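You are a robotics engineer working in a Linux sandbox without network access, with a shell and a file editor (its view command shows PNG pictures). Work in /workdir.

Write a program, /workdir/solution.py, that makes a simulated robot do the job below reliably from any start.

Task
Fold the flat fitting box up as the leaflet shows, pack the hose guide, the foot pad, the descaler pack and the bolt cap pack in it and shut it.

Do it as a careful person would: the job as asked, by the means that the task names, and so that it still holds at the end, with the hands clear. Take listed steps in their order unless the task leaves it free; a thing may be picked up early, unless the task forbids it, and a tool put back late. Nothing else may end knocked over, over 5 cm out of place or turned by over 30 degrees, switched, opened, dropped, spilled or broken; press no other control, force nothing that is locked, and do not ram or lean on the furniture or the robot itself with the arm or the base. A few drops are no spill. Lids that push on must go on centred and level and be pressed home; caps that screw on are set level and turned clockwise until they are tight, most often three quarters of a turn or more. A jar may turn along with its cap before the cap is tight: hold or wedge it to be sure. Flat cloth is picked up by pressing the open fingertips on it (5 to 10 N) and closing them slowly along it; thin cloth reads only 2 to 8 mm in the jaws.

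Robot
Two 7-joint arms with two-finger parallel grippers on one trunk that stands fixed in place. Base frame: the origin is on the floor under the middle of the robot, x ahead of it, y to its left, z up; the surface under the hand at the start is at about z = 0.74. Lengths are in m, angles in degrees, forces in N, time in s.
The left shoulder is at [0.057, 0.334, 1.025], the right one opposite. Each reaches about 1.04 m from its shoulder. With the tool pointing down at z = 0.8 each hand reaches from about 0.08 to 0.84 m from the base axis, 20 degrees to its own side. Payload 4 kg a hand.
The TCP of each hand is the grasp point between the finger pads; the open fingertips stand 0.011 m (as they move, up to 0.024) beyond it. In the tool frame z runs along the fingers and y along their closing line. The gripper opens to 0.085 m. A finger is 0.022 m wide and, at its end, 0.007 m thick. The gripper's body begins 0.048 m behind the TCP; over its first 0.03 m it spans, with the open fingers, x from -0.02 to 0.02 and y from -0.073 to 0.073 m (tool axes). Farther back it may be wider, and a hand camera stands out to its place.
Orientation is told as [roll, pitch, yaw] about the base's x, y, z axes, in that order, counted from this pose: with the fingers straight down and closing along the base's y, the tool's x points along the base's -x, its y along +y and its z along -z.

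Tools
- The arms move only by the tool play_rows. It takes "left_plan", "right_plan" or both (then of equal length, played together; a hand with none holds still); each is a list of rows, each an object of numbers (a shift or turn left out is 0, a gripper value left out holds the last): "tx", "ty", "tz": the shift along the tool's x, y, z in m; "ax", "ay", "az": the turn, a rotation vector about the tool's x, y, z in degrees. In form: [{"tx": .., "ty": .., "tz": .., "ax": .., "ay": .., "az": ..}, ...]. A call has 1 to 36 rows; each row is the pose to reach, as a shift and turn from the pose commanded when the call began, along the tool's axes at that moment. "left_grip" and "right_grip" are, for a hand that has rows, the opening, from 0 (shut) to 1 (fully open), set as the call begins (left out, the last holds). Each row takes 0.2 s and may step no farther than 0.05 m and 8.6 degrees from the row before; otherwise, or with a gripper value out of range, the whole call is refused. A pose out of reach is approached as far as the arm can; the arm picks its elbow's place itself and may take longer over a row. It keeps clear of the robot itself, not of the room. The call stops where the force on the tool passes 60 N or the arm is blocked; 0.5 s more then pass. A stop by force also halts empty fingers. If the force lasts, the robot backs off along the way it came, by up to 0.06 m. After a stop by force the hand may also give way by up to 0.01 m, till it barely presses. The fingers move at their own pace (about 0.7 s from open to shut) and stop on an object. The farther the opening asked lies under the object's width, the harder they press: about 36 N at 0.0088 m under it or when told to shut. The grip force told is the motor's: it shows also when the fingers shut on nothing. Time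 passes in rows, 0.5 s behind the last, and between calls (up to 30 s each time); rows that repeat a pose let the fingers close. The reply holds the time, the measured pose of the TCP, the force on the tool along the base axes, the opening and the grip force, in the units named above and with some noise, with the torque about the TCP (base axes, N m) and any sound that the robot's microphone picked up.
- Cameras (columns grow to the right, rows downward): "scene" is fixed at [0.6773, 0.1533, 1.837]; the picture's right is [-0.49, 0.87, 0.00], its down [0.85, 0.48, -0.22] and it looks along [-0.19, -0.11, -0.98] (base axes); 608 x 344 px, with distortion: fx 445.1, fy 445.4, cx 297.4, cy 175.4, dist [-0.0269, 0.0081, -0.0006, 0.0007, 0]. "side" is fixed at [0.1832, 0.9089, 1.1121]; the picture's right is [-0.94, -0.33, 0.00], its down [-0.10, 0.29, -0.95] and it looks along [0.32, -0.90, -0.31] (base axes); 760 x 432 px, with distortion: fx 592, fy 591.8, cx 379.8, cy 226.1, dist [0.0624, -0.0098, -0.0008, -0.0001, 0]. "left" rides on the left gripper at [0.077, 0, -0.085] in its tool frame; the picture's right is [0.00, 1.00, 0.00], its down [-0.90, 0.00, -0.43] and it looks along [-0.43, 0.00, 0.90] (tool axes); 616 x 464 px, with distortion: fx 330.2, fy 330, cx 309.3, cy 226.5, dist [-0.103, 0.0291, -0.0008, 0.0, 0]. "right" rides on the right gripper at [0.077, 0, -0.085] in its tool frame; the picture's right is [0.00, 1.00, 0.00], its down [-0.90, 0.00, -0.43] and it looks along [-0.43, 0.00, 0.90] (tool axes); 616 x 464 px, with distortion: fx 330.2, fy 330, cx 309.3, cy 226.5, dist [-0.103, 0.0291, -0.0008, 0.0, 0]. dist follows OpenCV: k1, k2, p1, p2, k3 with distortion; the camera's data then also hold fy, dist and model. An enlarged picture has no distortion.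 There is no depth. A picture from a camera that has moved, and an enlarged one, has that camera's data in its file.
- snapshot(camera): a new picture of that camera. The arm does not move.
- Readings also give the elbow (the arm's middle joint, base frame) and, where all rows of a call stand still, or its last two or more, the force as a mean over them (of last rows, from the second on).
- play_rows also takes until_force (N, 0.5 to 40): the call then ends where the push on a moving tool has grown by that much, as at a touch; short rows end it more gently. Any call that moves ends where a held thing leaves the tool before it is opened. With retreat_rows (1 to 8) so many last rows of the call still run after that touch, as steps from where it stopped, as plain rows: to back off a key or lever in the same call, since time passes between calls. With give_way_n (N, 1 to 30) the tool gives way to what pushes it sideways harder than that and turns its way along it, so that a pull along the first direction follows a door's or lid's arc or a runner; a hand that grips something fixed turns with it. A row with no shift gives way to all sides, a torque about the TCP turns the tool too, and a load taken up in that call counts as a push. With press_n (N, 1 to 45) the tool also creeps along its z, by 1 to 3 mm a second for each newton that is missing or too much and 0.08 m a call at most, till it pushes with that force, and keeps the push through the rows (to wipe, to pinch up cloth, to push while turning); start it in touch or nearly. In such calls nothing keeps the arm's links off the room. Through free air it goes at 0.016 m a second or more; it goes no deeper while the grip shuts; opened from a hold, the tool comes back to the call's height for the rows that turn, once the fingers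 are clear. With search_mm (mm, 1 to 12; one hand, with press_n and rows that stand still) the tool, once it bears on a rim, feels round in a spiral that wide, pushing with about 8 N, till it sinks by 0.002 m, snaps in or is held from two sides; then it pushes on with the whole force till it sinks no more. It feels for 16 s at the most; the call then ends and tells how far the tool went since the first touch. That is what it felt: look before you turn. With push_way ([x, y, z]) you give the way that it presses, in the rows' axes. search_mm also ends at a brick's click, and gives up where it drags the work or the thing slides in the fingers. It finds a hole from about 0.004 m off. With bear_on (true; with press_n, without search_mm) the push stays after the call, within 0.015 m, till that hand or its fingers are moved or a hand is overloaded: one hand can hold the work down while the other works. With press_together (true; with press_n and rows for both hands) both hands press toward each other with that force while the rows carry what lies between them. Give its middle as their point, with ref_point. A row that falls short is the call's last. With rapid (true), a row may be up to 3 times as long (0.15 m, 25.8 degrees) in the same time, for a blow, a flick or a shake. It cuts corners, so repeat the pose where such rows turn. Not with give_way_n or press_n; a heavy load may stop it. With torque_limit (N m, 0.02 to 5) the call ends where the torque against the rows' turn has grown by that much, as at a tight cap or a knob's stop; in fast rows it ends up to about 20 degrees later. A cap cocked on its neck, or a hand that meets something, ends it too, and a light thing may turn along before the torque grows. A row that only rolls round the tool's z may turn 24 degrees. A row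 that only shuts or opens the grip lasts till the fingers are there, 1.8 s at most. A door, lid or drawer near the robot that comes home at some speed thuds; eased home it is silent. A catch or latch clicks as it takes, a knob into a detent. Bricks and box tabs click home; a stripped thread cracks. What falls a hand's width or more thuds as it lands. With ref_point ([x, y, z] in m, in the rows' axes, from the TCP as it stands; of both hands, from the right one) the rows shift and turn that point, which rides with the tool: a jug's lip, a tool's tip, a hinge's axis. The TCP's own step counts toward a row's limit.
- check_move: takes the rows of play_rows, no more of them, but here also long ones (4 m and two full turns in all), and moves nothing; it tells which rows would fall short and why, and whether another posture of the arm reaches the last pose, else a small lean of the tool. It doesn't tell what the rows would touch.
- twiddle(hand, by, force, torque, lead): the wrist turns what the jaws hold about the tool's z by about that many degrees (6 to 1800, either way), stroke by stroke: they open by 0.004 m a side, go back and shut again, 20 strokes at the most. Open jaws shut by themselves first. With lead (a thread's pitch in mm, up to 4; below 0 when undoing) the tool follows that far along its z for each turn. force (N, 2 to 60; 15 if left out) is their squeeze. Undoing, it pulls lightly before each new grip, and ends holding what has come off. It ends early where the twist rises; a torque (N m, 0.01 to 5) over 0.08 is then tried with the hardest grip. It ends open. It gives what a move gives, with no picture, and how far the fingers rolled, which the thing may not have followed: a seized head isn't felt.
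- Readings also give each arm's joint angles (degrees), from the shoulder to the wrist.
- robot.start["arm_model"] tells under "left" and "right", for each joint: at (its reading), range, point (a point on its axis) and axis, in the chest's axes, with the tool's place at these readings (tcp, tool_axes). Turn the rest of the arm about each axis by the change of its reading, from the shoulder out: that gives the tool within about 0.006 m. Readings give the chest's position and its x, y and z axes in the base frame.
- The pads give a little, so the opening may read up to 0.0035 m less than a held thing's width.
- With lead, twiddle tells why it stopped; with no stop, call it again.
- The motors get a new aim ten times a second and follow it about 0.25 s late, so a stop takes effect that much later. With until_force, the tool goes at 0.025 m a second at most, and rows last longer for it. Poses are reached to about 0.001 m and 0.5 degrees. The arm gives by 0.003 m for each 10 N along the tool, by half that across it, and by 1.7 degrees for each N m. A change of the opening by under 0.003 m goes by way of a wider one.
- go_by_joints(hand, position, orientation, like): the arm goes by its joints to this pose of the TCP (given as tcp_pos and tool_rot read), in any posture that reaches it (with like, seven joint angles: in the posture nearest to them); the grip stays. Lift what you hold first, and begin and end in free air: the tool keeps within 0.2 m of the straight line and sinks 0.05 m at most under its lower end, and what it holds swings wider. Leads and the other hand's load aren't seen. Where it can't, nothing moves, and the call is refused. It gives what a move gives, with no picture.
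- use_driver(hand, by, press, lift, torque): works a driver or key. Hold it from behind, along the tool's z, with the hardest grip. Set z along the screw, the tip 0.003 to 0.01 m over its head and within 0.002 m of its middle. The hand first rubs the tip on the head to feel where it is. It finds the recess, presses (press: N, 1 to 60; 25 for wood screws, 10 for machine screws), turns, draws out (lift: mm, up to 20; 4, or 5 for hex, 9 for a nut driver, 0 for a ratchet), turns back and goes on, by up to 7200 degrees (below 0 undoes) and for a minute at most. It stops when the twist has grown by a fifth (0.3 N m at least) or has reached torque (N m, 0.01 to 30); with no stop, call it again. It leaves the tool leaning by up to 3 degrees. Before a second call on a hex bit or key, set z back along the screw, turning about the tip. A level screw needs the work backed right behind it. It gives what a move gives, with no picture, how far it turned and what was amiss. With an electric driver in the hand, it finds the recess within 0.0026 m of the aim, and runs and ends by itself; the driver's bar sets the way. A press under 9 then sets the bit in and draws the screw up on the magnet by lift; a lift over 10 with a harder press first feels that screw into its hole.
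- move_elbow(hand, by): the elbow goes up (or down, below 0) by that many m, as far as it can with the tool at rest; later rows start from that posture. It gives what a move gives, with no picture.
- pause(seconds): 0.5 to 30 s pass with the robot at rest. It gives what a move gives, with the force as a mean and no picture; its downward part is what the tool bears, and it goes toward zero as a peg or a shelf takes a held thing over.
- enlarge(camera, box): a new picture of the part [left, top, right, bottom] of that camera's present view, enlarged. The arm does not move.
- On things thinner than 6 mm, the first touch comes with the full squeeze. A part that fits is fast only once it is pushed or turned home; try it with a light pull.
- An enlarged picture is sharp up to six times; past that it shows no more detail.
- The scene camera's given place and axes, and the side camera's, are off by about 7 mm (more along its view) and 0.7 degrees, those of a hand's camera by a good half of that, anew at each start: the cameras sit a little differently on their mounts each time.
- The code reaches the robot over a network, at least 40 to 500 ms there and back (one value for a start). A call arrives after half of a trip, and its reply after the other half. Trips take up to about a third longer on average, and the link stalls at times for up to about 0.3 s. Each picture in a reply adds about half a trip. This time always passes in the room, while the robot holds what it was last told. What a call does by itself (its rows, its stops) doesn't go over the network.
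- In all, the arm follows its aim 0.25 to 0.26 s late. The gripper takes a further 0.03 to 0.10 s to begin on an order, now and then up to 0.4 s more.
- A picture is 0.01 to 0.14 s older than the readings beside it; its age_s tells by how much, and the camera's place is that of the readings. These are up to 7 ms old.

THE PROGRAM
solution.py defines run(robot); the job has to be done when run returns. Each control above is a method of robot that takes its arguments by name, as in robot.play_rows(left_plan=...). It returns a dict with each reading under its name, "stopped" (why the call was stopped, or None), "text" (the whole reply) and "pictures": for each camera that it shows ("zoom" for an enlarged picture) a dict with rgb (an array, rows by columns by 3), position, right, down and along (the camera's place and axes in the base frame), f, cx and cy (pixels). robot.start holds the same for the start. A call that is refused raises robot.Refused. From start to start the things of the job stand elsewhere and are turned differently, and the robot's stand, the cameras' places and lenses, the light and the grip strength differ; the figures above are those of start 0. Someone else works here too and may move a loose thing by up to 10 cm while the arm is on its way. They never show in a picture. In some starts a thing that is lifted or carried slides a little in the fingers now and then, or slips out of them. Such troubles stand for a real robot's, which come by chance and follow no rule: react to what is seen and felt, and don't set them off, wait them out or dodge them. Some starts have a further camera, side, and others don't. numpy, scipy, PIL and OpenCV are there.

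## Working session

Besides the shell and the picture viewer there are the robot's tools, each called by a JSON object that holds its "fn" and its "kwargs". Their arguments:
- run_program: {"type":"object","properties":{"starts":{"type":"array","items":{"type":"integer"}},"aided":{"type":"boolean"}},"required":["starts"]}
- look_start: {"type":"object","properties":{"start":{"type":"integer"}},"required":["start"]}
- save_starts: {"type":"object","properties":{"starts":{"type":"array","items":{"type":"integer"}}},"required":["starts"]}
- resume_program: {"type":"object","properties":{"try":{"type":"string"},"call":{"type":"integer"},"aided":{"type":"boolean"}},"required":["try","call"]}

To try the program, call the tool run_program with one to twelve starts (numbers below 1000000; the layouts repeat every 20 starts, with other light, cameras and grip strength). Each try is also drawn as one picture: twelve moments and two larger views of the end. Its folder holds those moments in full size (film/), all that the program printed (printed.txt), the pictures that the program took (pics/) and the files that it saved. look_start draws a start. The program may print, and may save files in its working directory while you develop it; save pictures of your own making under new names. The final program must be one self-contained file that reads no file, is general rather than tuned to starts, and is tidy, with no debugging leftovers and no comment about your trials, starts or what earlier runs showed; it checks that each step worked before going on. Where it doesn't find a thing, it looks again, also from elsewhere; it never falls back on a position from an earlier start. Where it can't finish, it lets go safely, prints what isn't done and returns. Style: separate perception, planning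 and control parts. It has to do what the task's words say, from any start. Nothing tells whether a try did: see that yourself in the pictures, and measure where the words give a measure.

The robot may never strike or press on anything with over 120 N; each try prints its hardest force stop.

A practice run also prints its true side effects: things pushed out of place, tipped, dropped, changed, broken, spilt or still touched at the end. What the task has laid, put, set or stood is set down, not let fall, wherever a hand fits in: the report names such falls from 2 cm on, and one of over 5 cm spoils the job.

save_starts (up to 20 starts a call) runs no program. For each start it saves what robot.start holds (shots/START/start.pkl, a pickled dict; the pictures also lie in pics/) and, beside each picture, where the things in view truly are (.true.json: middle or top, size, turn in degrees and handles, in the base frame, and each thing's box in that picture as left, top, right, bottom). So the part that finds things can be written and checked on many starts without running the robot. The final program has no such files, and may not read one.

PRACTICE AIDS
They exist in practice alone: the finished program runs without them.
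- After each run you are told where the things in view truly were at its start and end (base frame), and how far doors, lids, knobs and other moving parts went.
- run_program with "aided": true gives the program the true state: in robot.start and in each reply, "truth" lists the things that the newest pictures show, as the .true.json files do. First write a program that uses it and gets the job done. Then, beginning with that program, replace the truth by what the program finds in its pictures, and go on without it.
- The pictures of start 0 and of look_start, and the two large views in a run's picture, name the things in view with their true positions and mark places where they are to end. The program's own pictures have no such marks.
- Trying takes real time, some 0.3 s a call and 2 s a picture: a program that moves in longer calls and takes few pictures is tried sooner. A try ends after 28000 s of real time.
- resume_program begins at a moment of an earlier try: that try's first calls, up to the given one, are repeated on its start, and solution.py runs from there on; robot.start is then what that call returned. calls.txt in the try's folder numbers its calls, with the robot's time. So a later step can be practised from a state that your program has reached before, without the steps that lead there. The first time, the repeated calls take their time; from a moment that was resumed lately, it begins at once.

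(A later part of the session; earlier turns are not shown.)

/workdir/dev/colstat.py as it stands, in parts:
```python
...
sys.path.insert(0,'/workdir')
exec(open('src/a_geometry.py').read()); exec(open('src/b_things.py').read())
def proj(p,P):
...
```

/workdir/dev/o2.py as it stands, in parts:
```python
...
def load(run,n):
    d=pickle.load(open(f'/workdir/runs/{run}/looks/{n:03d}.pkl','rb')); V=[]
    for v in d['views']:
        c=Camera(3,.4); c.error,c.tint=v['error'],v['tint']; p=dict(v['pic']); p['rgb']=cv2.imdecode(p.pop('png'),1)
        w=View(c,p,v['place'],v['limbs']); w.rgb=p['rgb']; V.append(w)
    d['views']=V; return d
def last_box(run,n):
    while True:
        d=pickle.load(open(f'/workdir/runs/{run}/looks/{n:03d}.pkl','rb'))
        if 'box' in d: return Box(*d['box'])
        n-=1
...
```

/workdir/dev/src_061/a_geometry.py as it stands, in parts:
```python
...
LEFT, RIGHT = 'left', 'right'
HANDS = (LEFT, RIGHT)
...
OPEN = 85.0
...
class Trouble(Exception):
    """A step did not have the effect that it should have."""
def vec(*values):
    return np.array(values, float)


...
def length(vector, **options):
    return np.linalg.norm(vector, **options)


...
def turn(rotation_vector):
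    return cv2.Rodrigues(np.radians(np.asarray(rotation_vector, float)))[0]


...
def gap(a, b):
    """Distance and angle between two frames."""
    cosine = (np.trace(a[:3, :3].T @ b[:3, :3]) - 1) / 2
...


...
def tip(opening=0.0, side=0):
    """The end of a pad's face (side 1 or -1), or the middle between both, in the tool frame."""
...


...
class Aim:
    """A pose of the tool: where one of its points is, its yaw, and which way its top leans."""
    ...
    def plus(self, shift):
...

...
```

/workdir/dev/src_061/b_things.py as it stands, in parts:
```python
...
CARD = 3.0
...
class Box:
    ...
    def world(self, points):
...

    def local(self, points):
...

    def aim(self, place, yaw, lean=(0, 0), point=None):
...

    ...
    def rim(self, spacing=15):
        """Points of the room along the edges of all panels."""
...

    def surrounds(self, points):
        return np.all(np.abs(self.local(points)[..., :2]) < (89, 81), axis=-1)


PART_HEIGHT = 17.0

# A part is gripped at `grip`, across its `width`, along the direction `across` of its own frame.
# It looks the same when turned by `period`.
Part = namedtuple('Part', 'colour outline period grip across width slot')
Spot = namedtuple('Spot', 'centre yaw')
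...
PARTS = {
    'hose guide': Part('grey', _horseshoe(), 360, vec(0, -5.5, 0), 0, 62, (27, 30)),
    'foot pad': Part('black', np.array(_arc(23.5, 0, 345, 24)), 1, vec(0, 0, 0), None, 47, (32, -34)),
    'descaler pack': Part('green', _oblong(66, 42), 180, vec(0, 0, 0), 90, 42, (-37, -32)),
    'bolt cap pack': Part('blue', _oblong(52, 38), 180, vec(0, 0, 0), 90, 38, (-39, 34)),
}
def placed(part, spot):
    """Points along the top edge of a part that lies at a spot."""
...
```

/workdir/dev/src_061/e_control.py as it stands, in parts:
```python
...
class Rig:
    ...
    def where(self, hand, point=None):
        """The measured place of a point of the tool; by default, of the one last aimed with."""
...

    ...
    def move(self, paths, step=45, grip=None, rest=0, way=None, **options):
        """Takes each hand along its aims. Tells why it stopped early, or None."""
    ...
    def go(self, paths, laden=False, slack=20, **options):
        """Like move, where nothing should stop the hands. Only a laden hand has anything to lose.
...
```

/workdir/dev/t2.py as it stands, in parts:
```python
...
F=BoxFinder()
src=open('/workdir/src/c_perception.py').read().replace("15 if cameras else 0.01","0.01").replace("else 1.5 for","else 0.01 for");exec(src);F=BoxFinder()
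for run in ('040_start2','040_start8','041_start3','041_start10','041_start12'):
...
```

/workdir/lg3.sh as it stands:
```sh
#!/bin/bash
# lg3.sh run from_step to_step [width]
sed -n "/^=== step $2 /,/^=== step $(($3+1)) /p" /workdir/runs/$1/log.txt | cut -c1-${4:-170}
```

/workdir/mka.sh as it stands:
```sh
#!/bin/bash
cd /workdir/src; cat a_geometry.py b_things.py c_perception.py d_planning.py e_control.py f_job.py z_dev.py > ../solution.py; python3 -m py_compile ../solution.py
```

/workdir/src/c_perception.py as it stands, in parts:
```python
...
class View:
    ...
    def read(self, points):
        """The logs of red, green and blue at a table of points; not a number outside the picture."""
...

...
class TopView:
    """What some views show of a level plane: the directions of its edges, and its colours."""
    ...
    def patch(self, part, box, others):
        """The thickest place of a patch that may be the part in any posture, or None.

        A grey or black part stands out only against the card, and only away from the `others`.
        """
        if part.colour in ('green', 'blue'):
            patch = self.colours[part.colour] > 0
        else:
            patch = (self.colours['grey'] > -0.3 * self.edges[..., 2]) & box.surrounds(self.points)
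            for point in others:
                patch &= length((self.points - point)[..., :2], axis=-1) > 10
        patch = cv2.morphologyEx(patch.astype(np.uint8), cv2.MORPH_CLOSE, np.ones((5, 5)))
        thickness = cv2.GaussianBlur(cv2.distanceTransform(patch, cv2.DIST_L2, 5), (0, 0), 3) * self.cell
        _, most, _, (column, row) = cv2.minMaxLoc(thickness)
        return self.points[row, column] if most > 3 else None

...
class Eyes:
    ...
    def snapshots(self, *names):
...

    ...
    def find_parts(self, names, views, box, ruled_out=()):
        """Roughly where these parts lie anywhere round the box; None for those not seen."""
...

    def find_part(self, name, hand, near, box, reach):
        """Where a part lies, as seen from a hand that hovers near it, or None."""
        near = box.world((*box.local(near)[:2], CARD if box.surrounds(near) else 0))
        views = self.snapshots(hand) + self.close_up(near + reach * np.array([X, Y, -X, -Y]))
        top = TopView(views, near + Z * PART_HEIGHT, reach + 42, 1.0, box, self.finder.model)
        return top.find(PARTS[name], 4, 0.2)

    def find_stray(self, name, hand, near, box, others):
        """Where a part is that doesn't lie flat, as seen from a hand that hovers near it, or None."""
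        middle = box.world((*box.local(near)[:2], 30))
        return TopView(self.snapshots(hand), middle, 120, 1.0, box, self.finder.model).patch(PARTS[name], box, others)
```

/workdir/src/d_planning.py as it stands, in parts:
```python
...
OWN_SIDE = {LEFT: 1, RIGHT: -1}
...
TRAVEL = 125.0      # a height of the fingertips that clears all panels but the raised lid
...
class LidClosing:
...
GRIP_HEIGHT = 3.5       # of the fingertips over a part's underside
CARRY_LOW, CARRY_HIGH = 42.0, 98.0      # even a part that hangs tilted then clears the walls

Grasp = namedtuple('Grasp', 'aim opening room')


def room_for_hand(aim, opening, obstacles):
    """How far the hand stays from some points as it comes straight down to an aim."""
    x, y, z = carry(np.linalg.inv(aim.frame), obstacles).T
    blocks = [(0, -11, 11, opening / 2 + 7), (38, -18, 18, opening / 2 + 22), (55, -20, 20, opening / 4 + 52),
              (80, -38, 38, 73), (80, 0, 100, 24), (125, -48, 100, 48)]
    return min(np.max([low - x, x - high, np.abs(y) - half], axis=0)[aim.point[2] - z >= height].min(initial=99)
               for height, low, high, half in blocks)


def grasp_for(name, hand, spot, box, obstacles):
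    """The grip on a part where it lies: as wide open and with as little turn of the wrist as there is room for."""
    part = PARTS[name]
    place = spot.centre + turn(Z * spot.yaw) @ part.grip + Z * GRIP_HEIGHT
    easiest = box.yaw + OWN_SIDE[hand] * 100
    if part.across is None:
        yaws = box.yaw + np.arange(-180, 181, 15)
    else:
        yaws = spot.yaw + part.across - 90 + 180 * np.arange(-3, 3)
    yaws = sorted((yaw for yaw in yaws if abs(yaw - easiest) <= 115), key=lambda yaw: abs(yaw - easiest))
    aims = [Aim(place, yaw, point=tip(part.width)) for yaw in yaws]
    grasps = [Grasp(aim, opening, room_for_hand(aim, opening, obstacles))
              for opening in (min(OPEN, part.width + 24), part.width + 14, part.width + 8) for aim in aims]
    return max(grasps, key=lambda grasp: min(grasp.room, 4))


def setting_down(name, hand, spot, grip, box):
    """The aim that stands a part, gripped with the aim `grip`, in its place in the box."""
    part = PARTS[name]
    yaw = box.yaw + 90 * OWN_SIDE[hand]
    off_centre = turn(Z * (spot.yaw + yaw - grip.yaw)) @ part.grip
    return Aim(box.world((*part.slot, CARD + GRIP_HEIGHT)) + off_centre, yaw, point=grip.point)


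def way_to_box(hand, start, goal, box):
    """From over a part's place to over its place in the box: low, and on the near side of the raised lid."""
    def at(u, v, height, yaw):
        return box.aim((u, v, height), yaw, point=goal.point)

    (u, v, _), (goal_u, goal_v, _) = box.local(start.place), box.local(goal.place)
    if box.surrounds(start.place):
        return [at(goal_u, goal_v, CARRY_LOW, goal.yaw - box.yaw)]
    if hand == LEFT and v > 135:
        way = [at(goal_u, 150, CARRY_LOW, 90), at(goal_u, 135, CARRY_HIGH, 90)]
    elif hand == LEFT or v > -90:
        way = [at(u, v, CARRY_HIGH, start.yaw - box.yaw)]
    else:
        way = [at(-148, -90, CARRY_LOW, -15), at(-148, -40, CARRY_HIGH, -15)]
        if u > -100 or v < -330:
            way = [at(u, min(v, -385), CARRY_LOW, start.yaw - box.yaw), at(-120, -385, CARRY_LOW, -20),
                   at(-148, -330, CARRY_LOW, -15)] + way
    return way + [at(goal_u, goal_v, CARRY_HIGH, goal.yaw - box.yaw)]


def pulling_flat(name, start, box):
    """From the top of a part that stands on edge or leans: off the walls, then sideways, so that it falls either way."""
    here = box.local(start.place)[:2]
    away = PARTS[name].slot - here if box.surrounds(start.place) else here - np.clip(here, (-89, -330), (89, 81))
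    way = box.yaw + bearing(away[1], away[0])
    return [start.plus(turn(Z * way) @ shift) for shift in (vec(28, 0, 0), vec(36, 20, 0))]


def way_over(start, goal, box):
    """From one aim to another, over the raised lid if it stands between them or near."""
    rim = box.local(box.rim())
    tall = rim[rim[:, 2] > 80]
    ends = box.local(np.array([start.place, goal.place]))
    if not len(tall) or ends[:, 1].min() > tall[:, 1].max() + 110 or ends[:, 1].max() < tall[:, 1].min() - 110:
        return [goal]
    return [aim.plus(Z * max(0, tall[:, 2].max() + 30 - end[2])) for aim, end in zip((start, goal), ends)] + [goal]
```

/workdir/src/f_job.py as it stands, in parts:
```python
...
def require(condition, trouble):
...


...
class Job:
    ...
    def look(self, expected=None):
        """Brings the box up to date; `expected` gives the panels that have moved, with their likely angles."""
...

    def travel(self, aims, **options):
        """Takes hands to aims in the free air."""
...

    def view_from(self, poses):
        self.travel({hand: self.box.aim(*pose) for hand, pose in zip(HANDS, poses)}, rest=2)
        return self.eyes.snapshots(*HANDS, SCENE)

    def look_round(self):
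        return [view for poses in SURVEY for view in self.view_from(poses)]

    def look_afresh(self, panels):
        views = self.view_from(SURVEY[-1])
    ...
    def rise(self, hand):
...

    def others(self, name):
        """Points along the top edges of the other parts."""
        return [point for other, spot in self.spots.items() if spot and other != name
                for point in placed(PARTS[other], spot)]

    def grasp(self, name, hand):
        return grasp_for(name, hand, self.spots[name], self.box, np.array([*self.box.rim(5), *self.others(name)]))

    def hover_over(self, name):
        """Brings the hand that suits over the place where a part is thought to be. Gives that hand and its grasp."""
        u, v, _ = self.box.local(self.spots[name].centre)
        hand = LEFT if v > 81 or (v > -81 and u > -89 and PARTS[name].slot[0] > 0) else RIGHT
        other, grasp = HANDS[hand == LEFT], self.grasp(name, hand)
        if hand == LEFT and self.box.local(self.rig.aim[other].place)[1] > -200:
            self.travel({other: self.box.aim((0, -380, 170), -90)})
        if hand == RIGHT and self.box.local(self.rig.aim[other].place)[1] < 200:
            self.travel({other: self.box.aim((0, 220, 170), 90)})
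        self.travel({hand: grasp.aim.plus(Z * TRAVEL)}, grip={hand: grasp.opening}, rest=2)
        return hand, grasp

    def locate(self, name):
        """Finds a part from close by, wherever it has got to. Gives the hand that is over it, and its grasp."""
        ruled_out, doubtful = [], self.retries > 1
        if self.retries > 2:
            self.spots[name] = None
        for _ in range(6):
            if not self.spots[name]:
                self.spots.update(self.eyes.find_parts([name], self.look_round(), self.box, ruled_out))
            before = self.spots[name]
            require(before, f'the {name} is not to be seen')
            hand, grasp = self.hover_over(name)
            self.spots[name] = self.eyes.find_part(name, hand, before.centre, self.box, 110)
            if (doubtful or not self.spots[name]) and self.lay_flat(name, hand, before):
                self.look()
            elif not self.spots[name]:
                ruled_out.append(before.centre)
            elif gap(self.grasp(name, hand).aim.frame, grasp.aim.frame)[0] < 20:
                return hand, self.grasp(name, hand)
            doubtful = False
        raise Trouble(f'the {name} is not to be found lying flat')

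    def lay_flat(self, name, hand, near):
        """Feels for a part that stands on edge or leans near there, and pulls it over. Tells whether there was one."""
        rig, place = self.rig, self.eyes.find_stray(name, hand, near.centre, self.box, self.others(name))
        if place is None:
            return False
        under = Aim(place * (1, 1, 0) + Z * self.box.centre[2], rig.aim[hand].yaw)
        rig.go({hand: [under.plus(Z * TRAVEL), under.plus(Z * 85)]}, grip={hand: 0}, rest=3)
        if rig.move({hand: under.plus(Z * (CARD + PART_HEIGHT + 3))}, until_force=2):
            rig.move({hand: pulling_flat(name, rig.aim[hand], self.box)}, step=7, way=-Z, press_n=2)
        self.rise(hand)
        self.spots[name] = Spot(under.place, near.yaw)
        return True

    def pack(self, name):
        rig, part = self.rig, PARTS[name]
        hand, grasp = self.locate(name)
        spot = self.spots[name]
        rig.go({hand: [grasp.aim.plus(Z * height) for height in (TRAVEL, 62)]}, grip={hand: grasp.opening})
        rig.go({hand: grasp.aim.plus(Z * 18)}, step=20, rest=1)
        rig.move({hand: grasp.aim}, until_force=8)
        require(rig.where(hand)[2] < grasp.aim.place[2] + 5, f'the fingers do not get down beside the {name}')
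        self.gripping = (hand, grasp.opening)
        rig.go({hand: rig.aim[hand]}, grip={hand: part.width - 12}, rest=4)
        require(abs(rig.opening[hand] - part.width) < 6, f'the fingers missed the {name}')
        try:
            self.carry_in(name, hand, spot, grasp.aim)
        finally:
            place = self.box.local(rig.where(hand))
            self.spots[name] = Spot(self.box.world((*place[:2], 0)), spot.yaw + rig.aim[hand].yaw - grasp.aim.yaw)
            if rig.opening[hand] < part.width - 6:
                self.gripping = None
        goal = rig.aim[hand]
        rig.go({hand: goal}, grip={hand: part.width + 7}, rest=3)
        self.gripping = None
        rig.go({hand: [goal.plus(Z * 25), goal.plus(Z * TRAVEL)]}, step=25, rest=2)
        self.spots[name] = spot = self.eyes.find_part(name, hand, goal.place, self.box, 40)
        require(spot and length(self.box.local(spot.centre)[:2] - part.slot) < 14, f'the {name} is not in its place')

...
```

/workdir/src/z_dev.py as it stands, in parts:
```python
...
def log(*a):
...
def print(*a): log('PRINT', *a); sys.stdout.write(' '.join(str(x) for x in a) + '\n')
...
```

```bash
cd /workdir; python3 - <<'E'
p='src/b_things.py'; s=open(p).read()
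s=s.replace('''# It looks the same when turned by `period`.
Part = namedtuple('Part', 'colour outline period grip across width slot')''','''# It looks the same when turned by `period`, and can be pressed on at `top`.
Part = namedtuple('Part', 'colour outline period grip across width slot top', defaults=[vec(0, 0, 0)])''')
s=s.replace("62, (27, 30)),","62, (27, 30), vec(0, 20, 0)),")
open(p,'w').write(s)

p='src/d_planning.py'; s=open(p).read()
s=s.replace("(38, -18, 18, opening / 2 + 22)","(38, -18, 18, opening / 2 + 26)")
old=s[s.index("def grasp_for("):s.index("def setting_down(")]
new='''def roomiest(hand, place, yaws, width, openings, box, obstacles):
    """The way to come down on a place: as wide open and with as little turn of the wrist as there is room for."""
    easiest = box.yaw + OWN_SIDE[hand] * 100
    yaws = box.yaw + np.arange(-180, 181, 15) if yaws is None else yaws
    yaws = sorted((yaw for yaw in yaws if abs(yaw - easiest) <= 115), key=lambda yaw: abs(yaw - easiest))
    aims = [Aim(place, yaw, point=tip(width)) for yaw in yaws]
    grasps = [Grasp(aim, opening, room_for_hand(aim, opening, obstacles)) for opening in openings for aim in aims]
    return max(grasps, key=lambda grasp: min(grasp.room, AMPLE))


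def grasp_for(name, hand, spot, box, obstacles):
    """The grip on a part that lies at a spot."""
    part = PARTS[name]
    place = spot.centre + turn(Z * spot.yaw) @ part.grip + Z * GRIP_HEIGHT
    yaws = None if part.across is None else spot.yaw + part.across - 90 + 180 * np.arange(-3, 3)
    openings = [min(OPEN, part.width + spare) for spare in (24, 14, 8)]
    return roomiest(hand, place, yaws, part.width, openings, box, obstacles)


def roomier_spot(name, hand, spot, box, obstacles):
    """The nearest spot that a part can be slid to in a straight line, and where there is room to grip it."""
    def clearance(at):
        beyond = np.abs((obstacles - at.centre) @ turn(Z * at.yaw))[:, :2] - PARTS[name].outline.max(axis=0)
        return beyond.max(axis=1).min()

    least, farthest = min(2, clearance(spot) - 2), max(146, abs(box.local(spot.centre)[0]) + 1)
    options = [(-np.inf, spot)]
    for way in box.yaw + np.arange(0, 360, 30):
        for distance in range(15, 140, 10):
            moved = Spot(spot.centre + turn(Z * way) @ X * distance, spot.yaw)
            if clearance(moved) < least or abs(box.local(moved.centre)[0]) > farthest:
                break
            room = grasp_for(name, hand, moved, box, obstacles).room
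            options.append((min(room, clearance(moved), AMPLE) - distance / 50, moved))
    return max(options, key=lambda option: option[0])[1]


'''
s=s.replace(old,new)
s=s.replace(s[s.index("def pulling_flat("):s.index("def way_over(")],"")
s=s.replace("\nGrasp = namedtuple","AMPLE = 4.0     # room beside the fingers\n\nGrasp = namedtuple")
open(p,'w').write(s)

p='src/c_perception.py'; s=open(p).read()
s=s.replace('''    def find_stray(self, name, hand, near, box, others):
        """Where a part is that doesn't lie flat, as seen from a hand that hovers near it, or None."""
        middle = box.world((*box.local(near)[:2], 30))
        return TopView(self.snapshots(hand), middle, 120, 1.0, box, self.finder.model).patch(PARTS[name], box, others)
''','''    def find_stray(self, name, hand, near, box, others):
        """The place under a part that doesn't lie flat, as seen from a hand that hovers near it, or None."""
        top = TopView(self.snapshots(hand), box.under(near) + Z * 25, 120, 1.0, box, self.finder.model)
        place = top.patch(PARTS[name], box, others)
        return None if place is None else box.under(place)
''')
s=s.replace("near = box.world((*box.local(near)[:2], CARD if box.surrounds(near) else 0))","near = box.under(near)")
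open(p,'w').write(s)
p='src/b_things.py'; s=open(p).read()
s=s.replace('''(89, 81), axis=-1)
''','''(89, 81), axis=-1)

    def under(self, point):
        """The place under a point on the box's floor or on the board."""
        return self.world((*self.local(point)[:2], CARD if self.surrounds(point) else 0))
''')
open(p,'w').write(s)

p='src/f_job.py'; s=open(p).read()
s=s.replace('''    def grasp(self, name, hand):
        return grasp_for(name, hand, self.spots[name], self.box, np.array([*self.box.rim(5), *self.others(name)]))
''','''    def obstacles(self, name):
        return np.array([*self.box.rim(5), *self.others(name)])

    def grasp(self, name, hand):
        return grasp_for(name, hand, self.spots[name], self.box, self.obstacles(name))
''')
old=s[s.index("    def locate(self, name):"):s.index("    def pack(self, name):")]
new='''    def locate(self, name):
        """Finds a part from close by, and sees to it that it can be gripped. Gives the hand over it and its grasp."""
        ruled_out, doubtful, slides = [], self.retries > 1, 0
        if self.retries > 2:
            self.spots[name] = None
        for _ in range(7):
            if not self.spots[name]:
                self.spots.update(self.eyes.find_parts([name], self.look_round(), self.box, ruled_out))
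            before = self.spots[name]
            require(before, f'the {name} is not to be seen')
            hand, hovering = self.hover_over(name)
            self.spots[name] = spot = self.eyes.find_part(name, hand, before.centre, self.box, 110)
            if not spot:
                place = self.eyes.find_stray(name, hand, before.centre, self.box, self.others(name))
                if place is None or not self.slide(name, hand, Spot(place, before.yaw), place):
                    ruled_out.append(before.centre)
                continue
            grasp = self.grasp(name, hand)
            if gap(grasp.aim.frame, hovering.aim.frame)[0] > 20:
                continue
            if slides >= 2 or grasp.room > 0 and (slides or not doubtful):
                return hand, grasp
            self.slide(name, hand, spot, spot.centre + turn(Z * spot.yaw) @ PARTS[name].top)
            slides += 1
        raise Trouble(f'the {name} is not to be found lying flat')

    def slide(self, name, hand, spot, place):
        """Presses on a part at a place and slides it to where there is room. One that stands or leans falls flat.

        Tells whether there was something to press on.
        """
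        rig, obstacles = self.rig, self.obstacles(name)
        goal = roomier_spot(name, hand, spot, self.box, obstacles)
        top = roomiest(hand, place + Z * PART_HEIGHT, None, 0, [0], self.box, obstacles).aim
        rig.go({hand: [top.plus(Z * (TRAVEL - PART_HEIGHT)), top.plus(Z * 60)]}, grip={hand: 0}, rest=3)
        touched = rig.move({hand: top.plus(-Z * 8)}, until_force=2)
        if touched:
            shifts = [goal.centre - spot.centre]
            if rig.where(hand)[2] > top.place[2] + 8:
                way = shifts[0] / max(1, length(shifts[0]))
                shifts = [shifts[0] + 15 * way, shifts[0] + 20 * way + 20 * np.cross(Z, way)]
            rig.move({hand: [rig.aim[hand].plus(shift) for shift in shifts]}, step=7, way=-Z, press_n=3)
            self.spots[name] = goal
        self.rise(hand)
        self.look()
        return touched

'''
s=s.replace(old,new)
s=s.replace("require(rig.where(hand)[2] < grasp.aim.place[2] + 5, f'the fingers do not get down beside the {name}')",
"require(rig.where(hand)[2] < grasp.aim.place[2] + min(8, 5 + self.retries),\n                f'the fingers do not get down beside the {name}')")
s=s.replace('''            place = self.box.local(rig.where(hand))
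            self.spots[name] = Spot(self.box.world((*place[:2], 0)), spot.yaw + rig.aim[hand].yaw - grasp.aim.yaw)''',
'''            self.spots[name] = Spot(self.box.under(rig.where(hand)), spot.yaw + rig.aim[hand].yaw - grasp.aim.yaw)''')
open(p,'w').write(s)
E
cat > dev/t22.py <<'E'
exec(open('/workdir/dev/o2.py').read())
import os,re
# room of first grasps on record, and slide plans for the drop cases
for run in sorted(r for r in os.listdir('/workdir/runs') if r[:3]>='050'):
    f=f'/workdir/runs/{run}/log.txt'
    if not os.path.exists(f): continue
    o=''
    for l in open(f):
        m=re.match(r'\s+PART (\d+) (.*?) \[',l)
        if not m: continue
        d=pickle.load(open(f'/workdir/runs/{run}/looks/{int(m.group(1)):03d}.pkl','rb'))
        if d['args'][2]!=1.0 or d['args'][1]<100: continue
        name=m.group(2); box=last_box(run,int(m.group(1))); spot=Spot(*d['spot'])
        ob=np.array([*box.rim(5),*[p for n in PARTS if n!=name and n in d['truth'] for p in placed(PARTS[n],Spot(box.under(vec(*d['truth'][n]['centre'])*1000),d['truth'][n]['yaw']))]])
        u,v,_=box.local(spot.centre); hand=LEFT if v > 81 or (v > -81 and u > -89 and PARTS[name].slot[0] > 0) else RIGHT
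        g=grasp_for(name,hand,spot,box,ob)
        if g.room<4:
            t=time.time(); m2=roomier_spot(name,hand,spot,box,ob)
            print(run,m.group(1),name,box.local(spot.centre)[:2],spot.yaw,'room %.1f w%d'%(g.room,g.opening),'->',box.local(m2.centre)[:2],'%.1f'%grasp_for(name,hand,m2,box,ob).room,'%.1fs'%(time.time()-t))
E
python3 dev/t22.py
```

```text
Traceback (most recent call last):
  File "/workdir/dev/t22.py", line 13, in <module>
    name=m.group(2); box=last_box(run,int(m.group(1))); spot=Spot(*d['spot'])
                                                             ~~~~^^^^^^^^^^^^
TypeError: __main__.Spot() argument after * must be an iterable, not NoneType
```

```bash
cd /workdir; sed -i "s/if d\['args'\]\[2\]!=1.0 or/if not d.get('spot') or d['args'][2]!=1.0 or/" dev/t22.py; python3 dev/t22.py
```

```text
062_start125 2 hose guide [26.7 13.8] 172 room 0.2 w70 -> [19.2 26.8] 4.3 0.0s
062_start125 3 hose guide [26.7 13.8] 176 room 1.2 w70 -> [19.2 26.8] 5.6 0.0s
062_start125 11 foot pad [30.3 28.4] 0 room -9.4 w61 -> [ 30.3 -26.6] 5.2 0.1s
062_start125 12 foot pad [31.3 28.4] 0 room -10.0 w55 -> [ 31.3 -26.6] 4.2 0.1s
062_start125 14 foot pad [19.  23.8] 0 room -9.1 w55 -> [ 19.  -31.2] 5.2 0.1s
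062_start125 19 descaler pack [-138.8  -25.1] 92 room -2.7 w50 -> [-138.8 -110.1] 6.9 0.0s
062_start125 20 descaler pack [-138.9  -24.1] 88 room -1.7 w50 -> [-138.9 -109.1] 8.0 0.0s
062_start125 22 descaler pack [-138.9  -25. ] 88 room -1.6 w50 -> [-138.9 -110. ] 7.2 0.0s
062_start125 25 descaler pack [-138.8  -25.3] 88 room -1.7 w50 -> [-138.8 -110.3] 7.0 0.0s
062_start125 28 descaler pack [-139.7  -24. ] 88 room -0.9 w50 -> [-139.7 -109. ] 8.2 0.0s
062_start125 31 descaler pack [-139.1  -24.9] 88 room -1.5 w50 -> [-139.1 -109.9] 7.4 0.0s
062_start125 34 descaler pack [-139.6  -25.1] 88 room -1.0 w50 -> [-139.6 -110.1] 7.1 0.0s
062_start125 37 descaler pack [-139.2  -24.8] 88 room -1.4 w50 -> [-139.2 -109.8] 7.5 0.0s
062_start125 40 descaler pack [-139.6  -25. ] 88 room -1.0 w50 -> [-139.6 -110. ] 7.2 0.0s
062_start125 43 descaler pack [-138.9  -24.8] 88 room -1.7 w50 -> [-138.9 -109.8] 7.5 0.0s
062_start125 46 bolt cap pack [-31.2  -3.8] 84 room -9.3 w46 -> [-31.2 -38.8] 5.2 0.0s
062_start125 48 bolt cap pack [-31.2  -4. ] 84 room -5.4 w46 -> [-31.2 -19. ] 5.3 0.0s
062_start125 51 bolt cap pack [-30.6  -3.2] 84 room -5.4 w46 -> [-30.6 -18.2] 5.3 0.0s
062_start125 54 bolt cap pack [-31.5  -4.3] 84 room -5.1 w46 -> [-31.5 -19.3] 4.4 0.0s
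062_start125 57 bolt cap pack [-30.9  -2.6] 84 room -5.0 w46 -> [-30.9 -27.6] 5.7 0.0s
062_start125 60 bolt cap pack [-31.5  -4.2] 84 room -5.2 w46 -> [-31.5 -19.2] 4.5 0.0s
062_start125 63 bolt cap pack [-30.7  -2.6] 84 room -5.1 w46 -> [-30.7 -27.6] 5.7 0.0s
062_start125 66 bolt cap pack [-31.5  -4.2] 84 room -4.3 w46 -> [-31.5 -19.2] 5.1 0.0s
062_start125 69 bolt cap pack [-30.7  -3. ] 84 room -4.2 w46 -> [-30.7 -18. ] 4.6 0.0s
```

```bash
cd /workdir; sed -i "1s/.*/DROPS = {'hose guide': [(27, 57), (-68, 20)], 'foot pad': [(20, 0)], 'descaler pack': [(-97, -20), (-74, -20)], 'bolt cap pack': [(-30, -5), (-30, 62)]}/" hack.py; echo "061_start125 12 15" > resume.txt; ./mka.sh
```

```text
(no output)
```

{"fn": "resume_program", "kwargs": {"try": "061_start125", "call": 309, "aided": true}}

```text
start 125: the program ran to its end; ended at 1021 s after 345 calls; force stops 0; side effects: fitbox crook was dropped, not set down; fitbox descaler was dropped, not set down; fitbox plugs was dropped, not set down; hose guide was let fall 9 cm into its place; descaler pack was let fall 9 cm into its place; bolt cap pack was let fall 8 cm into its place; picture: runs/063_start125/film.png
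truly, at the start (base frame, m): flat fitting box middle [0.511, 0.103, 0.75], turned 174.0 degrees; hose guide middle [0.508, 0.345, 0.757], turned -85.0 degrees; flat fitting box inside top [0.51, 0.101, 0.752], turned 174.0 degrees; foot pad middle [0.414, 0.414, 0.757], turned -35.0 degrees; descaler pack middle [0.502, -0.377, 0.757], turned 120.0 degrees; bolt cap pack middle [0.614, -0.33, 0.757], turned 35.0 degrees; flat fitting box lid flap middle [0.477, -0.205, 0.75], turned to 0.0 degrees (shut 90.0, open 0.0); flat fitting box inner wall middle [0.529, 0.269, 0.75], turned to -0.0 degrees (shut 90.0, open 0.0); flat fitting box lid middle [0.488, -0.107, 0.75], turned to 0.0 degrees (shut 90.0, open 0.0); flat fitting box left lid wing middle [0.592, -0.122, 0.75], turned to 0.0 degrees (shut 90.0, open 0.0); flat fitting box wall top middle [0.525, 0.24, 0.75], turned to -0.0 degrees (shut 90.0, open 0.0); flat fitting box front wall middle [0.522, 0.21, 0.75], turned to -0.0 degrees (shut 90.0, open 0.0); flat fitting box right lid wing middle [0.383, -0.099, 0.75], turned to 0.0 degrees (shut 90.0, open 0.0); flat fitting box right front ear middle [0.407, 0.222, 0.75], turned to -0.0 degrees (shut 90.0, open 0.0); flat fitting box back wall middle [0.499, -0.005, 0.75], turned to -0.0 degrees (shut 90.0, open 0.0); flat fitting box left front ear middle [0.637, 0.197, 0.75], turned to -0.0 degrees (shut 90.0, open 0.0)
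truly, at the end (base frame, m): flat fitting box middle [0.474, 0.142, 0.75], turned 177.0 degrees; hose guide middle [0.502, 0.171, 0.76], turned 176.0 degrees; flat fitting box inside top [0.474, 0.14, 0.752], turned 177.0 degrees; foot pad middle [0.503, 0.112, 0.76], turned -30.0 degrees; descaler pack middle [0.43, 0.126, 0.76], turned 86.0 degrees; bolt cap pack middle [0.44, 0.156, 0.777], turned 86.0 degrees; flat fitting box lid flap middle [0.459, -0.127, 0.863], turned to 57.7 degrees (shut 90.0, open 0.0); flat fitting box right lid wing middle [0.378, -0.045, 0.828], turned to 89.7 degrees (shut 90.0, open 0.0); flat fitting box lid middle [0.463, -0.056, 0.808], turned to -1.2 degrees (shut 90.0, open 0.0); flat fitting box left lid wing middle [0.547, -0.054, 0.828], turned to 89.6 degrees (shut 90.0, open 0.0); flat fitting box wall top middle [0.478, 0.22, 0.803], turned to 92.4 degrees (shut 90.0, open 0.0); flat fitting box right back ear middle [0.41, 0.068, 0.777], turned to 92.4 degrees (shut 90.0, open 0.0); flat fitting box inner wall middle [0.478, 0.217, 0.777], turned to 86.8 degrees (shut 90.0, open 0.0); flat fitting box front wall middle [0.478, 0.224, 0.777], turned to 89.5 degrees (shut 90.0, open 0.0); flat fitting box back wall middle [0.468, 0.037, 0.763], turned to 27.0 degrees (shut 90.0, open 0.0); flat fitting box left back ear middle [0.529, 0.061, 0.777], turned to 91.9 degrees (shut 90.0, open 0.0)
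truly, parts that move: flat fitting box lid flap turns from 90 (shut) to 0 (open) degrees: 0 at the start, 0 to 57.8 on the way, 57.7 at the end; flat fitting box inner wall turns from 90 (shut) to 0 (open) degrees: -0 at the start, -0 to 86.8 on the way, 86.8 at the end; flat fitting box lid turns from 90 (shut) to 0 (open) degrees: 0 at the start, -1.2 to 0 on the way, -1.2 at the end; flat fitting box left lid wing turns from 90 (shut) to 0 (open) degrees: 0 at the start, 0 to 89.7 on the way, 89.6 at the end; flat fitting box wall top turns from 90 (shut) to 0 (open) degrees: -0 at the start, -0 to 92.7 on the way, 92.4 at the end; flat fitting box front wall turns from 90 (shut) to 0 (open) degrees: -0 at the start, -0 to 89.5 on the way, 89.5 at the end; flat fitting box right lid wing turns from 90 (shut) to 0 (open) degrees: 0 at the start, 0 to 89.8 on the way, 89.7 at the end; flat fitting box right front ear turns from 90 (shut) to 0 (open) degrees: -0 at the start, -0 to 89.6 on the way, 89.6 at the end
Trouble in pack the hose guide dropped
Trouble in pack the hose guide dropped
Trouble in pack the foot pad dropped
Trouble in pack the descaler pack dropped
Trouble in pack the descaler pack dropped
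Trouble in pack the bolt cap pack dropped
Trouble in pack the bolt cap pack the fingers do not get down beside the bolt cap pack
Trouble in pack the bolt cap pack the fingers do not get down beside the bolt cap pack
Trouble in pack the bolt cap pack the fingers do not get down beside the bolt cap pack
Trouble in pack the bolt cap pack a move was stopped: stopped in row 7 (left hand): the arm was blocked (hand on the other arm); the commanded pose is now the measured one
Trouble in pack the bolt cap pack a move was stopped: stopped in row 5 (left hand): the arm was blocked (hand on the other arm); the commanded pose is now the measured one
```

```bash
cd /workdir; grep -E "DROPPED|PART|STRAY|PRINT|slide|===|Error" runs/063_start125/log.txt | grep -v LOOK | cut -c1-130 | head -110
```

```text
=== step 12 pack the hose guide after call 309
  PART 0 hose guide [-25. 238. 0.] 276 | true [-25. 238. -0.] -85.0 tilt 0
DROPPED hose guide 27 57
PRINT Trouble in pack the hose guide dropped
  PART 2 hose guide [33. 15. 3.] 184 | true [35. 17. 3.] 5.0 tilt 180
  PART 3 hose guide [33. 15. 3.] 184 | true [35. 17. 3.] 5.0 tilt 180
332 546s slide:1628 | l [35.8 -4.4 79.8] F[0.2 -0.2 -0.3] w0
333 550s slide:1629 | l [34.7 -4.8 19.7] F[-0.1 0.9 1.6] w0
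334 551s slide:1635 | l [23.6 1.7 19.6] F[0.9 -2.1 2.7] w0
  PART 5 hose guide [25. 21. 3.] 184 | true [26. 23. 3.] 5.0 tilt 180
DROPPED hose guide -68 20
PRINT Trouble in pack the hose guide dropped
  PART 7 hose guide [-17. 1. 3.] 108 | true [-16. 2. 3.] 108.0 tilt 0
  PART 8 hose guide [-17. 2. 3.] 108 | true [-16. 2. 3.] 108.0 tilt 0
  PART 10 hose guide [28. 29. 3.] 176 | true [28. 30. 3.] 174.0 tilt 0
=== step 13 pack the foot pad after call 376
  PART 11 foot pad [-123. 298. 0.] 0 | true [-123. 300. -0.] -35.0 tilt 0
DROPPED foot pad 20 0
PRINT Trouble in pack the foot pad dropped
  PART 13 foot pad [17. -7. 3.] 0 | true [17. -9. -1.] -46.0 tilt 30
396 639s slide:1628 | l [15.3 -7. 80.9] F[0. -0.2 -0.3] w0
397 642s slide:1629 | l [16.2 -7.6 34.5] F[0.2 -0.1 1. ] w0
398 644s slide:1635 | l [10.8 -57.1 23.3] F[0.2 -0.3 -0.1] w0
  PART 15 foot pad [19. -7. 3.] 0 | true [18. -9. -1.] -46.0 tilt 30
  PART 16 foot pad [17. -7. 3.] 0 | true [18. -9. -1.] -46.0 tilt 30
410 660s slide:1628 | l [16.9 -7.2 80.8] F[0. 0.1 -0.4] w0
411 662s slide:1629 | l [16.4 -7.1 38.7] F[-0.5 0.5 1.1] w0
412 665s slide:1635 | l [11.9 -56. 27.9] F[-0.1 0.5 -0.4] w0
  PART 18 foot pad [16. -3. 3.] 0 | true [17. -8. -1.] -45.0 tilt 29
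  PART 19 foot pad [17. -6. 3.] 0 | true [17. -8. -1.] -45.0 tilt 29
  PART 21 foot pad [34. -30. 3.] 0 | true [35. -28. 3.] -32.0 tilt 0
=== step 14 pack the descaler pack after call 438
  PART 22 descaler pack [26. -482. 0.] 120 | true [27. -481. -0.] 120.0 tilt 0
DROPPED descaler pack -97 -20
PRINT Trouble in pack the descaler pack dropped
  PART 24 descaler pack [-137. -21. 0.] 84 | true [-136. -21. -0.] 85.0 tilt 180
  PART 25 descaler pack [-137. -21. 0.] 84 | true [-136. -21. -0.] 85.0 tilt 180
463 739s slide:1628 | r [-137. -21.1 77.2] F[0. -0.1 -0.3] w0
464 743s slide:1629 | r [-137.5 -20.2 17. ] F[-0.4 -0.3 0.7] w0
465 744s slide:1635 | r [-143.8 -7.4 16.9] F[0.4 -1.6 3.6] w0
  PART 27 descaler pack [-141. -10. 0.] 84 | true [-141. -10. -0.] 85.0 tilt 180
DROPPED descaler pack -74 -20
PRINT Trouble in pack the descaler pack dropped
  PART 29 descaler pack [-36. -23. 3.] 84 | true [-35. -23. 3.] 84.0 tilt 0
  PART 30 descaler pack [-36. -24. 3.] 84 | true [-35. -23. 3.] 84.0 tilt 0
  PART 32 descaler pack [-39. -32. 3.] 84 | true [-38. -31. 3.] 85.0 tilt 0
=== step 15 pack the bolt cap pack after call 508
  PART 33 bolt cap pack [132. -424. 0.] 36 | true [134. -424. -0.] 35.0 tilt 0
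DROPPED bolt cap pack -30 -5
PRINT Trouble in pack the bolt cap pack dropped
  PART 35 bolt cap pack [-27. -13. 3.] 84 | true [-28. -7. 20.] 84.0 tilt 0
530 841s slide:1628 | r [-27.5 -13.9 80. ] F[0.2 -0.1 -0.6] w0
531 844s slide:1629 | r [-27.6 -12.7 36.9] F[0.3 -0.4 1. ] w0
532 846s slide:1635 | r [-33.8 -60.8 36.6] F[-1. 0.5 4.4] w0
  PART 37 bolt cap pack [-29. -21. 3.] 88 | true [-28. -15. 20.] 85.0 tilt 0
542 856s slide:1628 | r [-29.7 -21.5 80.4] F[0.2 0. -0.5] w0
543 859s slide:1629 | r [-29.9 -20.6 36.8] F[0.6 0. 0.6] w0
544 861s slide:1635 | r [-70.7 -18.6 36.6] F[0.1 1.4 1.6] w0
  PART 39 bolt cap pack [-45. -19. 3.] 88 | true [-45. -19. 20.] 85.0 tilt 0
PRINT Trouble in pack the bolt cap pack the fingers do not get down beside the bolt cap pack
  PART 41 bolt cap pack [-45. -27. 3.] 84 | true [-46. -20. 20.] 85.0 tilt 0
566 889s slide:1628 | r [-44.2 -27.3 79.9] F[0.1 0.2 -0.3] w0
567 892s slide:1629 | r [-44.6 -27.3 36.8] F[0.3 -1.2 1. ] w0
568 897s slide:1635 | r [-171.6 24.5 36.7] F[1.4 0.6 2.2] w0
  PART 43 bolt cap pack [-67. -14. 3.] 88 | true [-64. -7. 20.] 88.0 tilt 0
  PART 44 bolt cap pack [-64. -12. 3.] 88 | true [-64. -7. 20.] 88.0 tilt 0
582 911s slide:1628 | r [-63.6 -12.2 80.1] F[0. -0.2 -0.5] w0
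583 914s slide:1629 | r [-62.6 -12.3 36.8] F[0.2 -0.2 1.4] w0
584 917s slide:1635 | r [-6.4 7.1 36.7] F[-0.1 -2.3 3.4] w0
  PART 46 bolt cap pack [-55. -8. 3.] 88 | true [-57. -3. 20.] 87.0 tilt 0
PRINT Trouble in pack the bolt cap pack the fingers do not get down beside the bolt cap pack
  PART 48 bolt cap pack [-55. -0. 0.] 88 | true [-58. -3. 20.] 87.0 tilt 0
  PART 49 bolt cap pack [-58. -9. 3.] 88 | true [-58. -3. 20.] 87.0 tilt 0
624 979s slide:1628 | r [-58. -8.8 80.7] F[0.2 0.2 -0.3] w0
625 982s slide:1629 | r [-57.8 -8.6 36.8] F[-0.5 -0.4 2. ] w0
626 984s slide:1635 | r [-11.8 10.3 36.7] F[0.7 -0.4 3. ] w0
  PART 51 bolt cap pack [-48. -5. 3.] 88 | true [-50. 0. 20.] 86.0 tilt 0
636 995s slide:1628 | r [-47.4 -4.9 80.6] F[0.3 -0.1 -0.3] w0
637 998s slide:1629 | r [-47.3 -4.5 36.6] F[-0.4 0.8 1.9] w0
638 1000s slide:1635 | r [-25.3 30.6 36.6] F[1. 0.2 3.3] w0
  PART 53 bolt cap pack [-32. 7. 3.] 84 | true [-33. 12. 20.] 86.0 tilt 0
PRINT Trouble in pack the bolt cap pack the fingers do not get down beside the bolt cap pack
PRINT Trouble in pack the bolt cap pack a move was stopped: stopped in row 7 (left hand): the arm was blocked (hand on the other a
PRINT Trouble in pack the bolt cap pack a move was stopped: stopped in row 5 (left hand): the arm was blocked (hand on the other a
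```

```bash
cd /workdir; ./lg3.sh 063_start125 12 12 150 | tail -22; tail -22 runs/063_start125/log.txt | cut -c1-200; tail -5 runs/063_start125/printed.txt; grep -l "carry_in" runs/0[3-6]*/log.txt | while read f; do grep -A8 "PRINT.*pack.*left the tool" $f | grep -E "PART.* 3\.\] [0-9]+ \| true \[[-0-9. ]* 3\.\]" | sed "s|^|$f|"; done
```

```text
352 576s view_from:1266 | l [-0. 109.9 240.3] F[-0. 0. -0.] w86 | r [0.6 -268.8 240.3] F[0. -0.2 0.2] w60
     MOVED hose guide [0.541, 0.126, 0.76] [0.498, 0.11, 0.76] 5.0 108.0
  LOOK 6 look_afresh:1275 [514. 106.2 749.5] -4.7 ag 1.00 | err [-0. 0.2 0.5] 0.3 tilt 0 
356 579s hover_over:1591 | l [-67.6 25.9 132.1] F[-0.3 -0.4 -0.5] w86
  PART 7 hose guide [-17. 1. 3.] 108 | true [-16. 2. 3.] 108.0 tilt 0
359 584s hover_over:1591 | l [-11.9 2.5 131.9] F[-0.1 -0.3 -0. ] w76
  PART 8 hose guide [-17. 2. 3.] 108 | true [-16. 2. 3.] 108.0 tilt 0
362 588s pack:1645 | l [-11.9 3.2 68.2] F[0.3 1. 0. ] w76
363 589s pack:1646 | l [-12.2 3. 24.3] F[0.5 0. 0.9] w76
364 591s pack:1647 | l [-11.8 2.5 6.9] F[-0.7 0. -0.5] w76
365 593s pack:1651 | l [-11.9 2.7 7. ] F[-0.1 0.2 0.3] w62
366 594s carry_in:1669 | l [-12.6 2.9 45.7] F[-0. 0.2 -0.8] w62
367 597s carry_in:1671 | l [27.1 34.4 42.1] F[-0. 0.3 -0. ] w62
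     MOVED hose guide [0.498, 0.11, 0.76] [0.543, 0.134, 0.796] 108.0 175.0
  LOOK 9 carry_in:1672 [513.4 105.5 749.5] -4.7 ag 1.00 | err [-0.6 -0.5 0.5] 0.3 tilt 0 
371 600s carry_in:1675 | l [26.2 34.9 28.5] F[0.4 0.6 0.2] w62
372 602s carry_in:1676 | l [27.5 34.3 7.2] F[-0.5 0.3 -0.5] w62
373 603s pack:1660 | l [27.9 34.5 7.6] F[-0. 0. -0.] w69
374 605s pack:1662 | l [27.3 34.7 133.4] F[-0.1 0.3 0.5] w69
     MOVED hose guide [0.543, 0.134, 0.796] [0.544, 0.133, 0.76] 175.0 174.0
  PART 10 hose guide [28. 29. 3.] 176 | true [28. 30. 3.] 174.0 tilt 0
=== step 13 pack the foot pad after call 376
637 998s slide:1629 | r [-47.3 -4.5 36.6] F[-0.4 0.8 1.9] w0
638 1000s slide:1635 | r [-25.3 30.6 36.6] F[1. 0.2 3.3] w0
639 1002s rise:1338 | r [-25.1 31.2 55.3] F[0. 0.4 0.1] w0
640 1003s rise:1339 | r [-26.1 30. 125.9] F[-0.2 -1.1 -0.3] w0
     MOVED bolt cap pack [0.423, 0.145, 0.777] [0.44, 0.156, 0.777] 86.0 86.0
  LOOK 52 slide:1638 [472.7 141.7 749.5] -3.4 ag 0.98 | err [-1.3 -0.3 0.5] -0.4 tilt 0 lid=-1
644 1006s hover_over:1591 | r [-35. 2.1 132.5] F[0.1 -0.1 0.1] w47
  PART 53 bolt cap pack [-32. 7. 3.] 84 | true [-33. 12. 20.] 86.0 tilt 0
647 1008s pack:1645 | r [-31.4 9.2 69.2] F[-1.3 -0.5 0. ] w47
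648 1010s pack:1646 | r [-32.1 7.6 25.3] F[-0.9 -0.3 0.2] w47
649 1012s pack:1647 | r [-31.4 8. 18.6] F[0.5 -0.1 1. ] w47
PRINT Trouble in pack the bolt cap pack the fingers do not get down beside the bolt cap pack
650 1013s withdraw:1352 | r [-30.5 8.3 18.7] F[0.4 -0. 0.2] w47
651 1016s withdraw:1354 | r [-30.6 8.2 158.6] F[-0.1 -0. 0.3] w47
     >> left hand out of reach, approached as far as the arm can: row 3 (row 3: the arm would meet the other arm; short by 0.013 m and 0.0 degrees)
652 1017s view_from:1266 | l [-4.5 134.9 223.2] F[-4.4 25.2 -15.4] w54 | r [-20. 1. 189.2] F[4.1 -25.5 14.7] w47
     >> stopped in row 7 (left hand): the arm was blocked (hand on the other arm); the commanded pose is now the measured one
653 1019s view_from:1266 | l [-17.8 24.5 242. ] F[2. -0.7 -0.1] w54 SHORT 85 6 | r [-26.1 -149.3 234.7] F[-0.6 -3. 0.9] w47
PRINT Trouble in pack the bolt cap pack a move was stopped: stopped in row 7 (left hand): the arm was blocked (hand on the other arm); the commanded pose is now the measured one
     >> stopped in row 5 (left hand): the arm was blocked (hand on the other arm); the commanded pose is now the measured one
654 1021s view_from:1266 | l [-13. 26. 244.7] F[4.8 8.9 4.2] w54 | r [-18.9 -145.3 234.2] F[-5.2 -10.7 -2.6] w47
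PRINT Trouble in pack the bolt cap pack a move was stopped: stopped in row 5 (left hand): the arm was blocked (hand on the other arm); the commanded pose is now the measured one
Trouble in pack the bolt cap pack the fingers do not get down beside the bolt cap pack
Trouble in pack the bolt cap pack the fingers do not get down beside the bolt cap pack
Trouble in pack the bolt cap pack the fingers do not get down beside the bolt cap pack
Trouble in pack the bolt cap pack a move was stopped: stopped in row 7 (left hand): the arm was blocked (hand on the other arm); the commanded pose is now the measured one
Trouble in pack the bolt cap pack a move was stopped: stopped in row 5 (left hand): the arm was blocked (hand on the other arm); the commanded pose is now the measured one
```

```bash
cd /workdir; python3 - <<'E'
p='src/d_planning.py'; s=open(p).read()
s=s.replace('''    if box.surrounds(start.place):
        return [at(goal_u, goal_v, CARRY_LOW, goal.yaw - box.yaw)]
    if hand == LEFT and v > 135:''','''    if hand == LEFT and v > 135:''')
s=s.replace("elif hand == LEFT or v > -90:","elif hand == LEFT or v > -90:")
old=s[s.index("def roomier_spot("):s.index("    least, farthest")]
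new='''def clearance(name, spot, points):
    """How far a part at a spot is from some points, as seen from above; below 0 if it covers any."""
    beyond = np.abs((points - spot.centre) @ turn(Z * spot.yaw))[:, :2] - PARTS[name].outline.max(axis=0)
    return beyond.max(axis=1).min()


def roomier_spot(name, hand, spot, box, obstacles):
    """The nearest spot that a part can be slid to in a straight line, and where there is room to grip it."""
'''
s=s.replace(old,new).replace("clearance(spot)","clearance(name, spot, obstacles)").replace("clearance(moved)","clearance(name, moved, obstacles)")
open(p,'w').write(s)

p='src/f_job.py'; s=open(p).read()
old=s[s.index("    def others(self, name):"):s.index("    def hover_over(self, name):")]
new='''    def others(self, name):
        """For each of the other parts, points along its top edge."""
        return [placed(PARTS[other], spot) for other, spot in self.spots.items() if spot and other != name]

    def obstacles(self, name, spot):
        """The box's edges, and those of the parts beside this one. Parts under it are not in the way."""
        return np.vstack([self.box.rim(5), *(rim for rim in self.others(name) if clearance(name, spot, rim) > -8)])

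    def grasp(self, name, hand):
        return grasp_for(name, hand, self.spots[name], self.box, self.obstacles(name, self.spots[name]))

'''
s=s.replace(old,new).replace("self.rig, self.obstacles(name)\n","self.rig, self.obstacles(name, spot)\n")
old=s[s.index("        rig.move({hand: grasp.aim}, until_force=8)"):s.index("        self.gripping = (hand, grasp.opening)")]
s=s.replace(old,'''        rig.move({hand: grasp.aim}, until_force=8)
''')
s=s.replace('''    def view_from(self, poses):
        self.travel({hand: self.box.aim(*pose) for hand, pose in zip(HANDS, poses)}, rest=2)
''','''    def view_from(self, poses):
        """Pictures from these poses of the hands. A hand that is in the other one's way goes first."""
        aims = {hand: self.box.aim(*pose) for hand, pose in zip(HANDS, poses)}
        for hand, aim in aims.items():
            if OWN_SIDE[hand] * (aim.place - self.rig.aim[hand].place)[1] > 140:
                self.travel({hand: aim})
        self.travel(aims, rest=2)
''')
open(p,'w').write(s)
p='src/c_perception.py'; s=open(p).read()
s=s.replace('''            for point in others:
''','''            for point in (point for rim in others for point in rim):
''')
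open(p,'w').write(s)
E
sed -i "1s/.*/DROPS = {'hose guide': [(-68, 20)], 'foot pad': [(40, -25)], 'descaler pack': [(-74, -20)], 'bolt cap pack': [(-30, -5)]}/" hack.py; ./mka.sh
```

```text
(no output)
```

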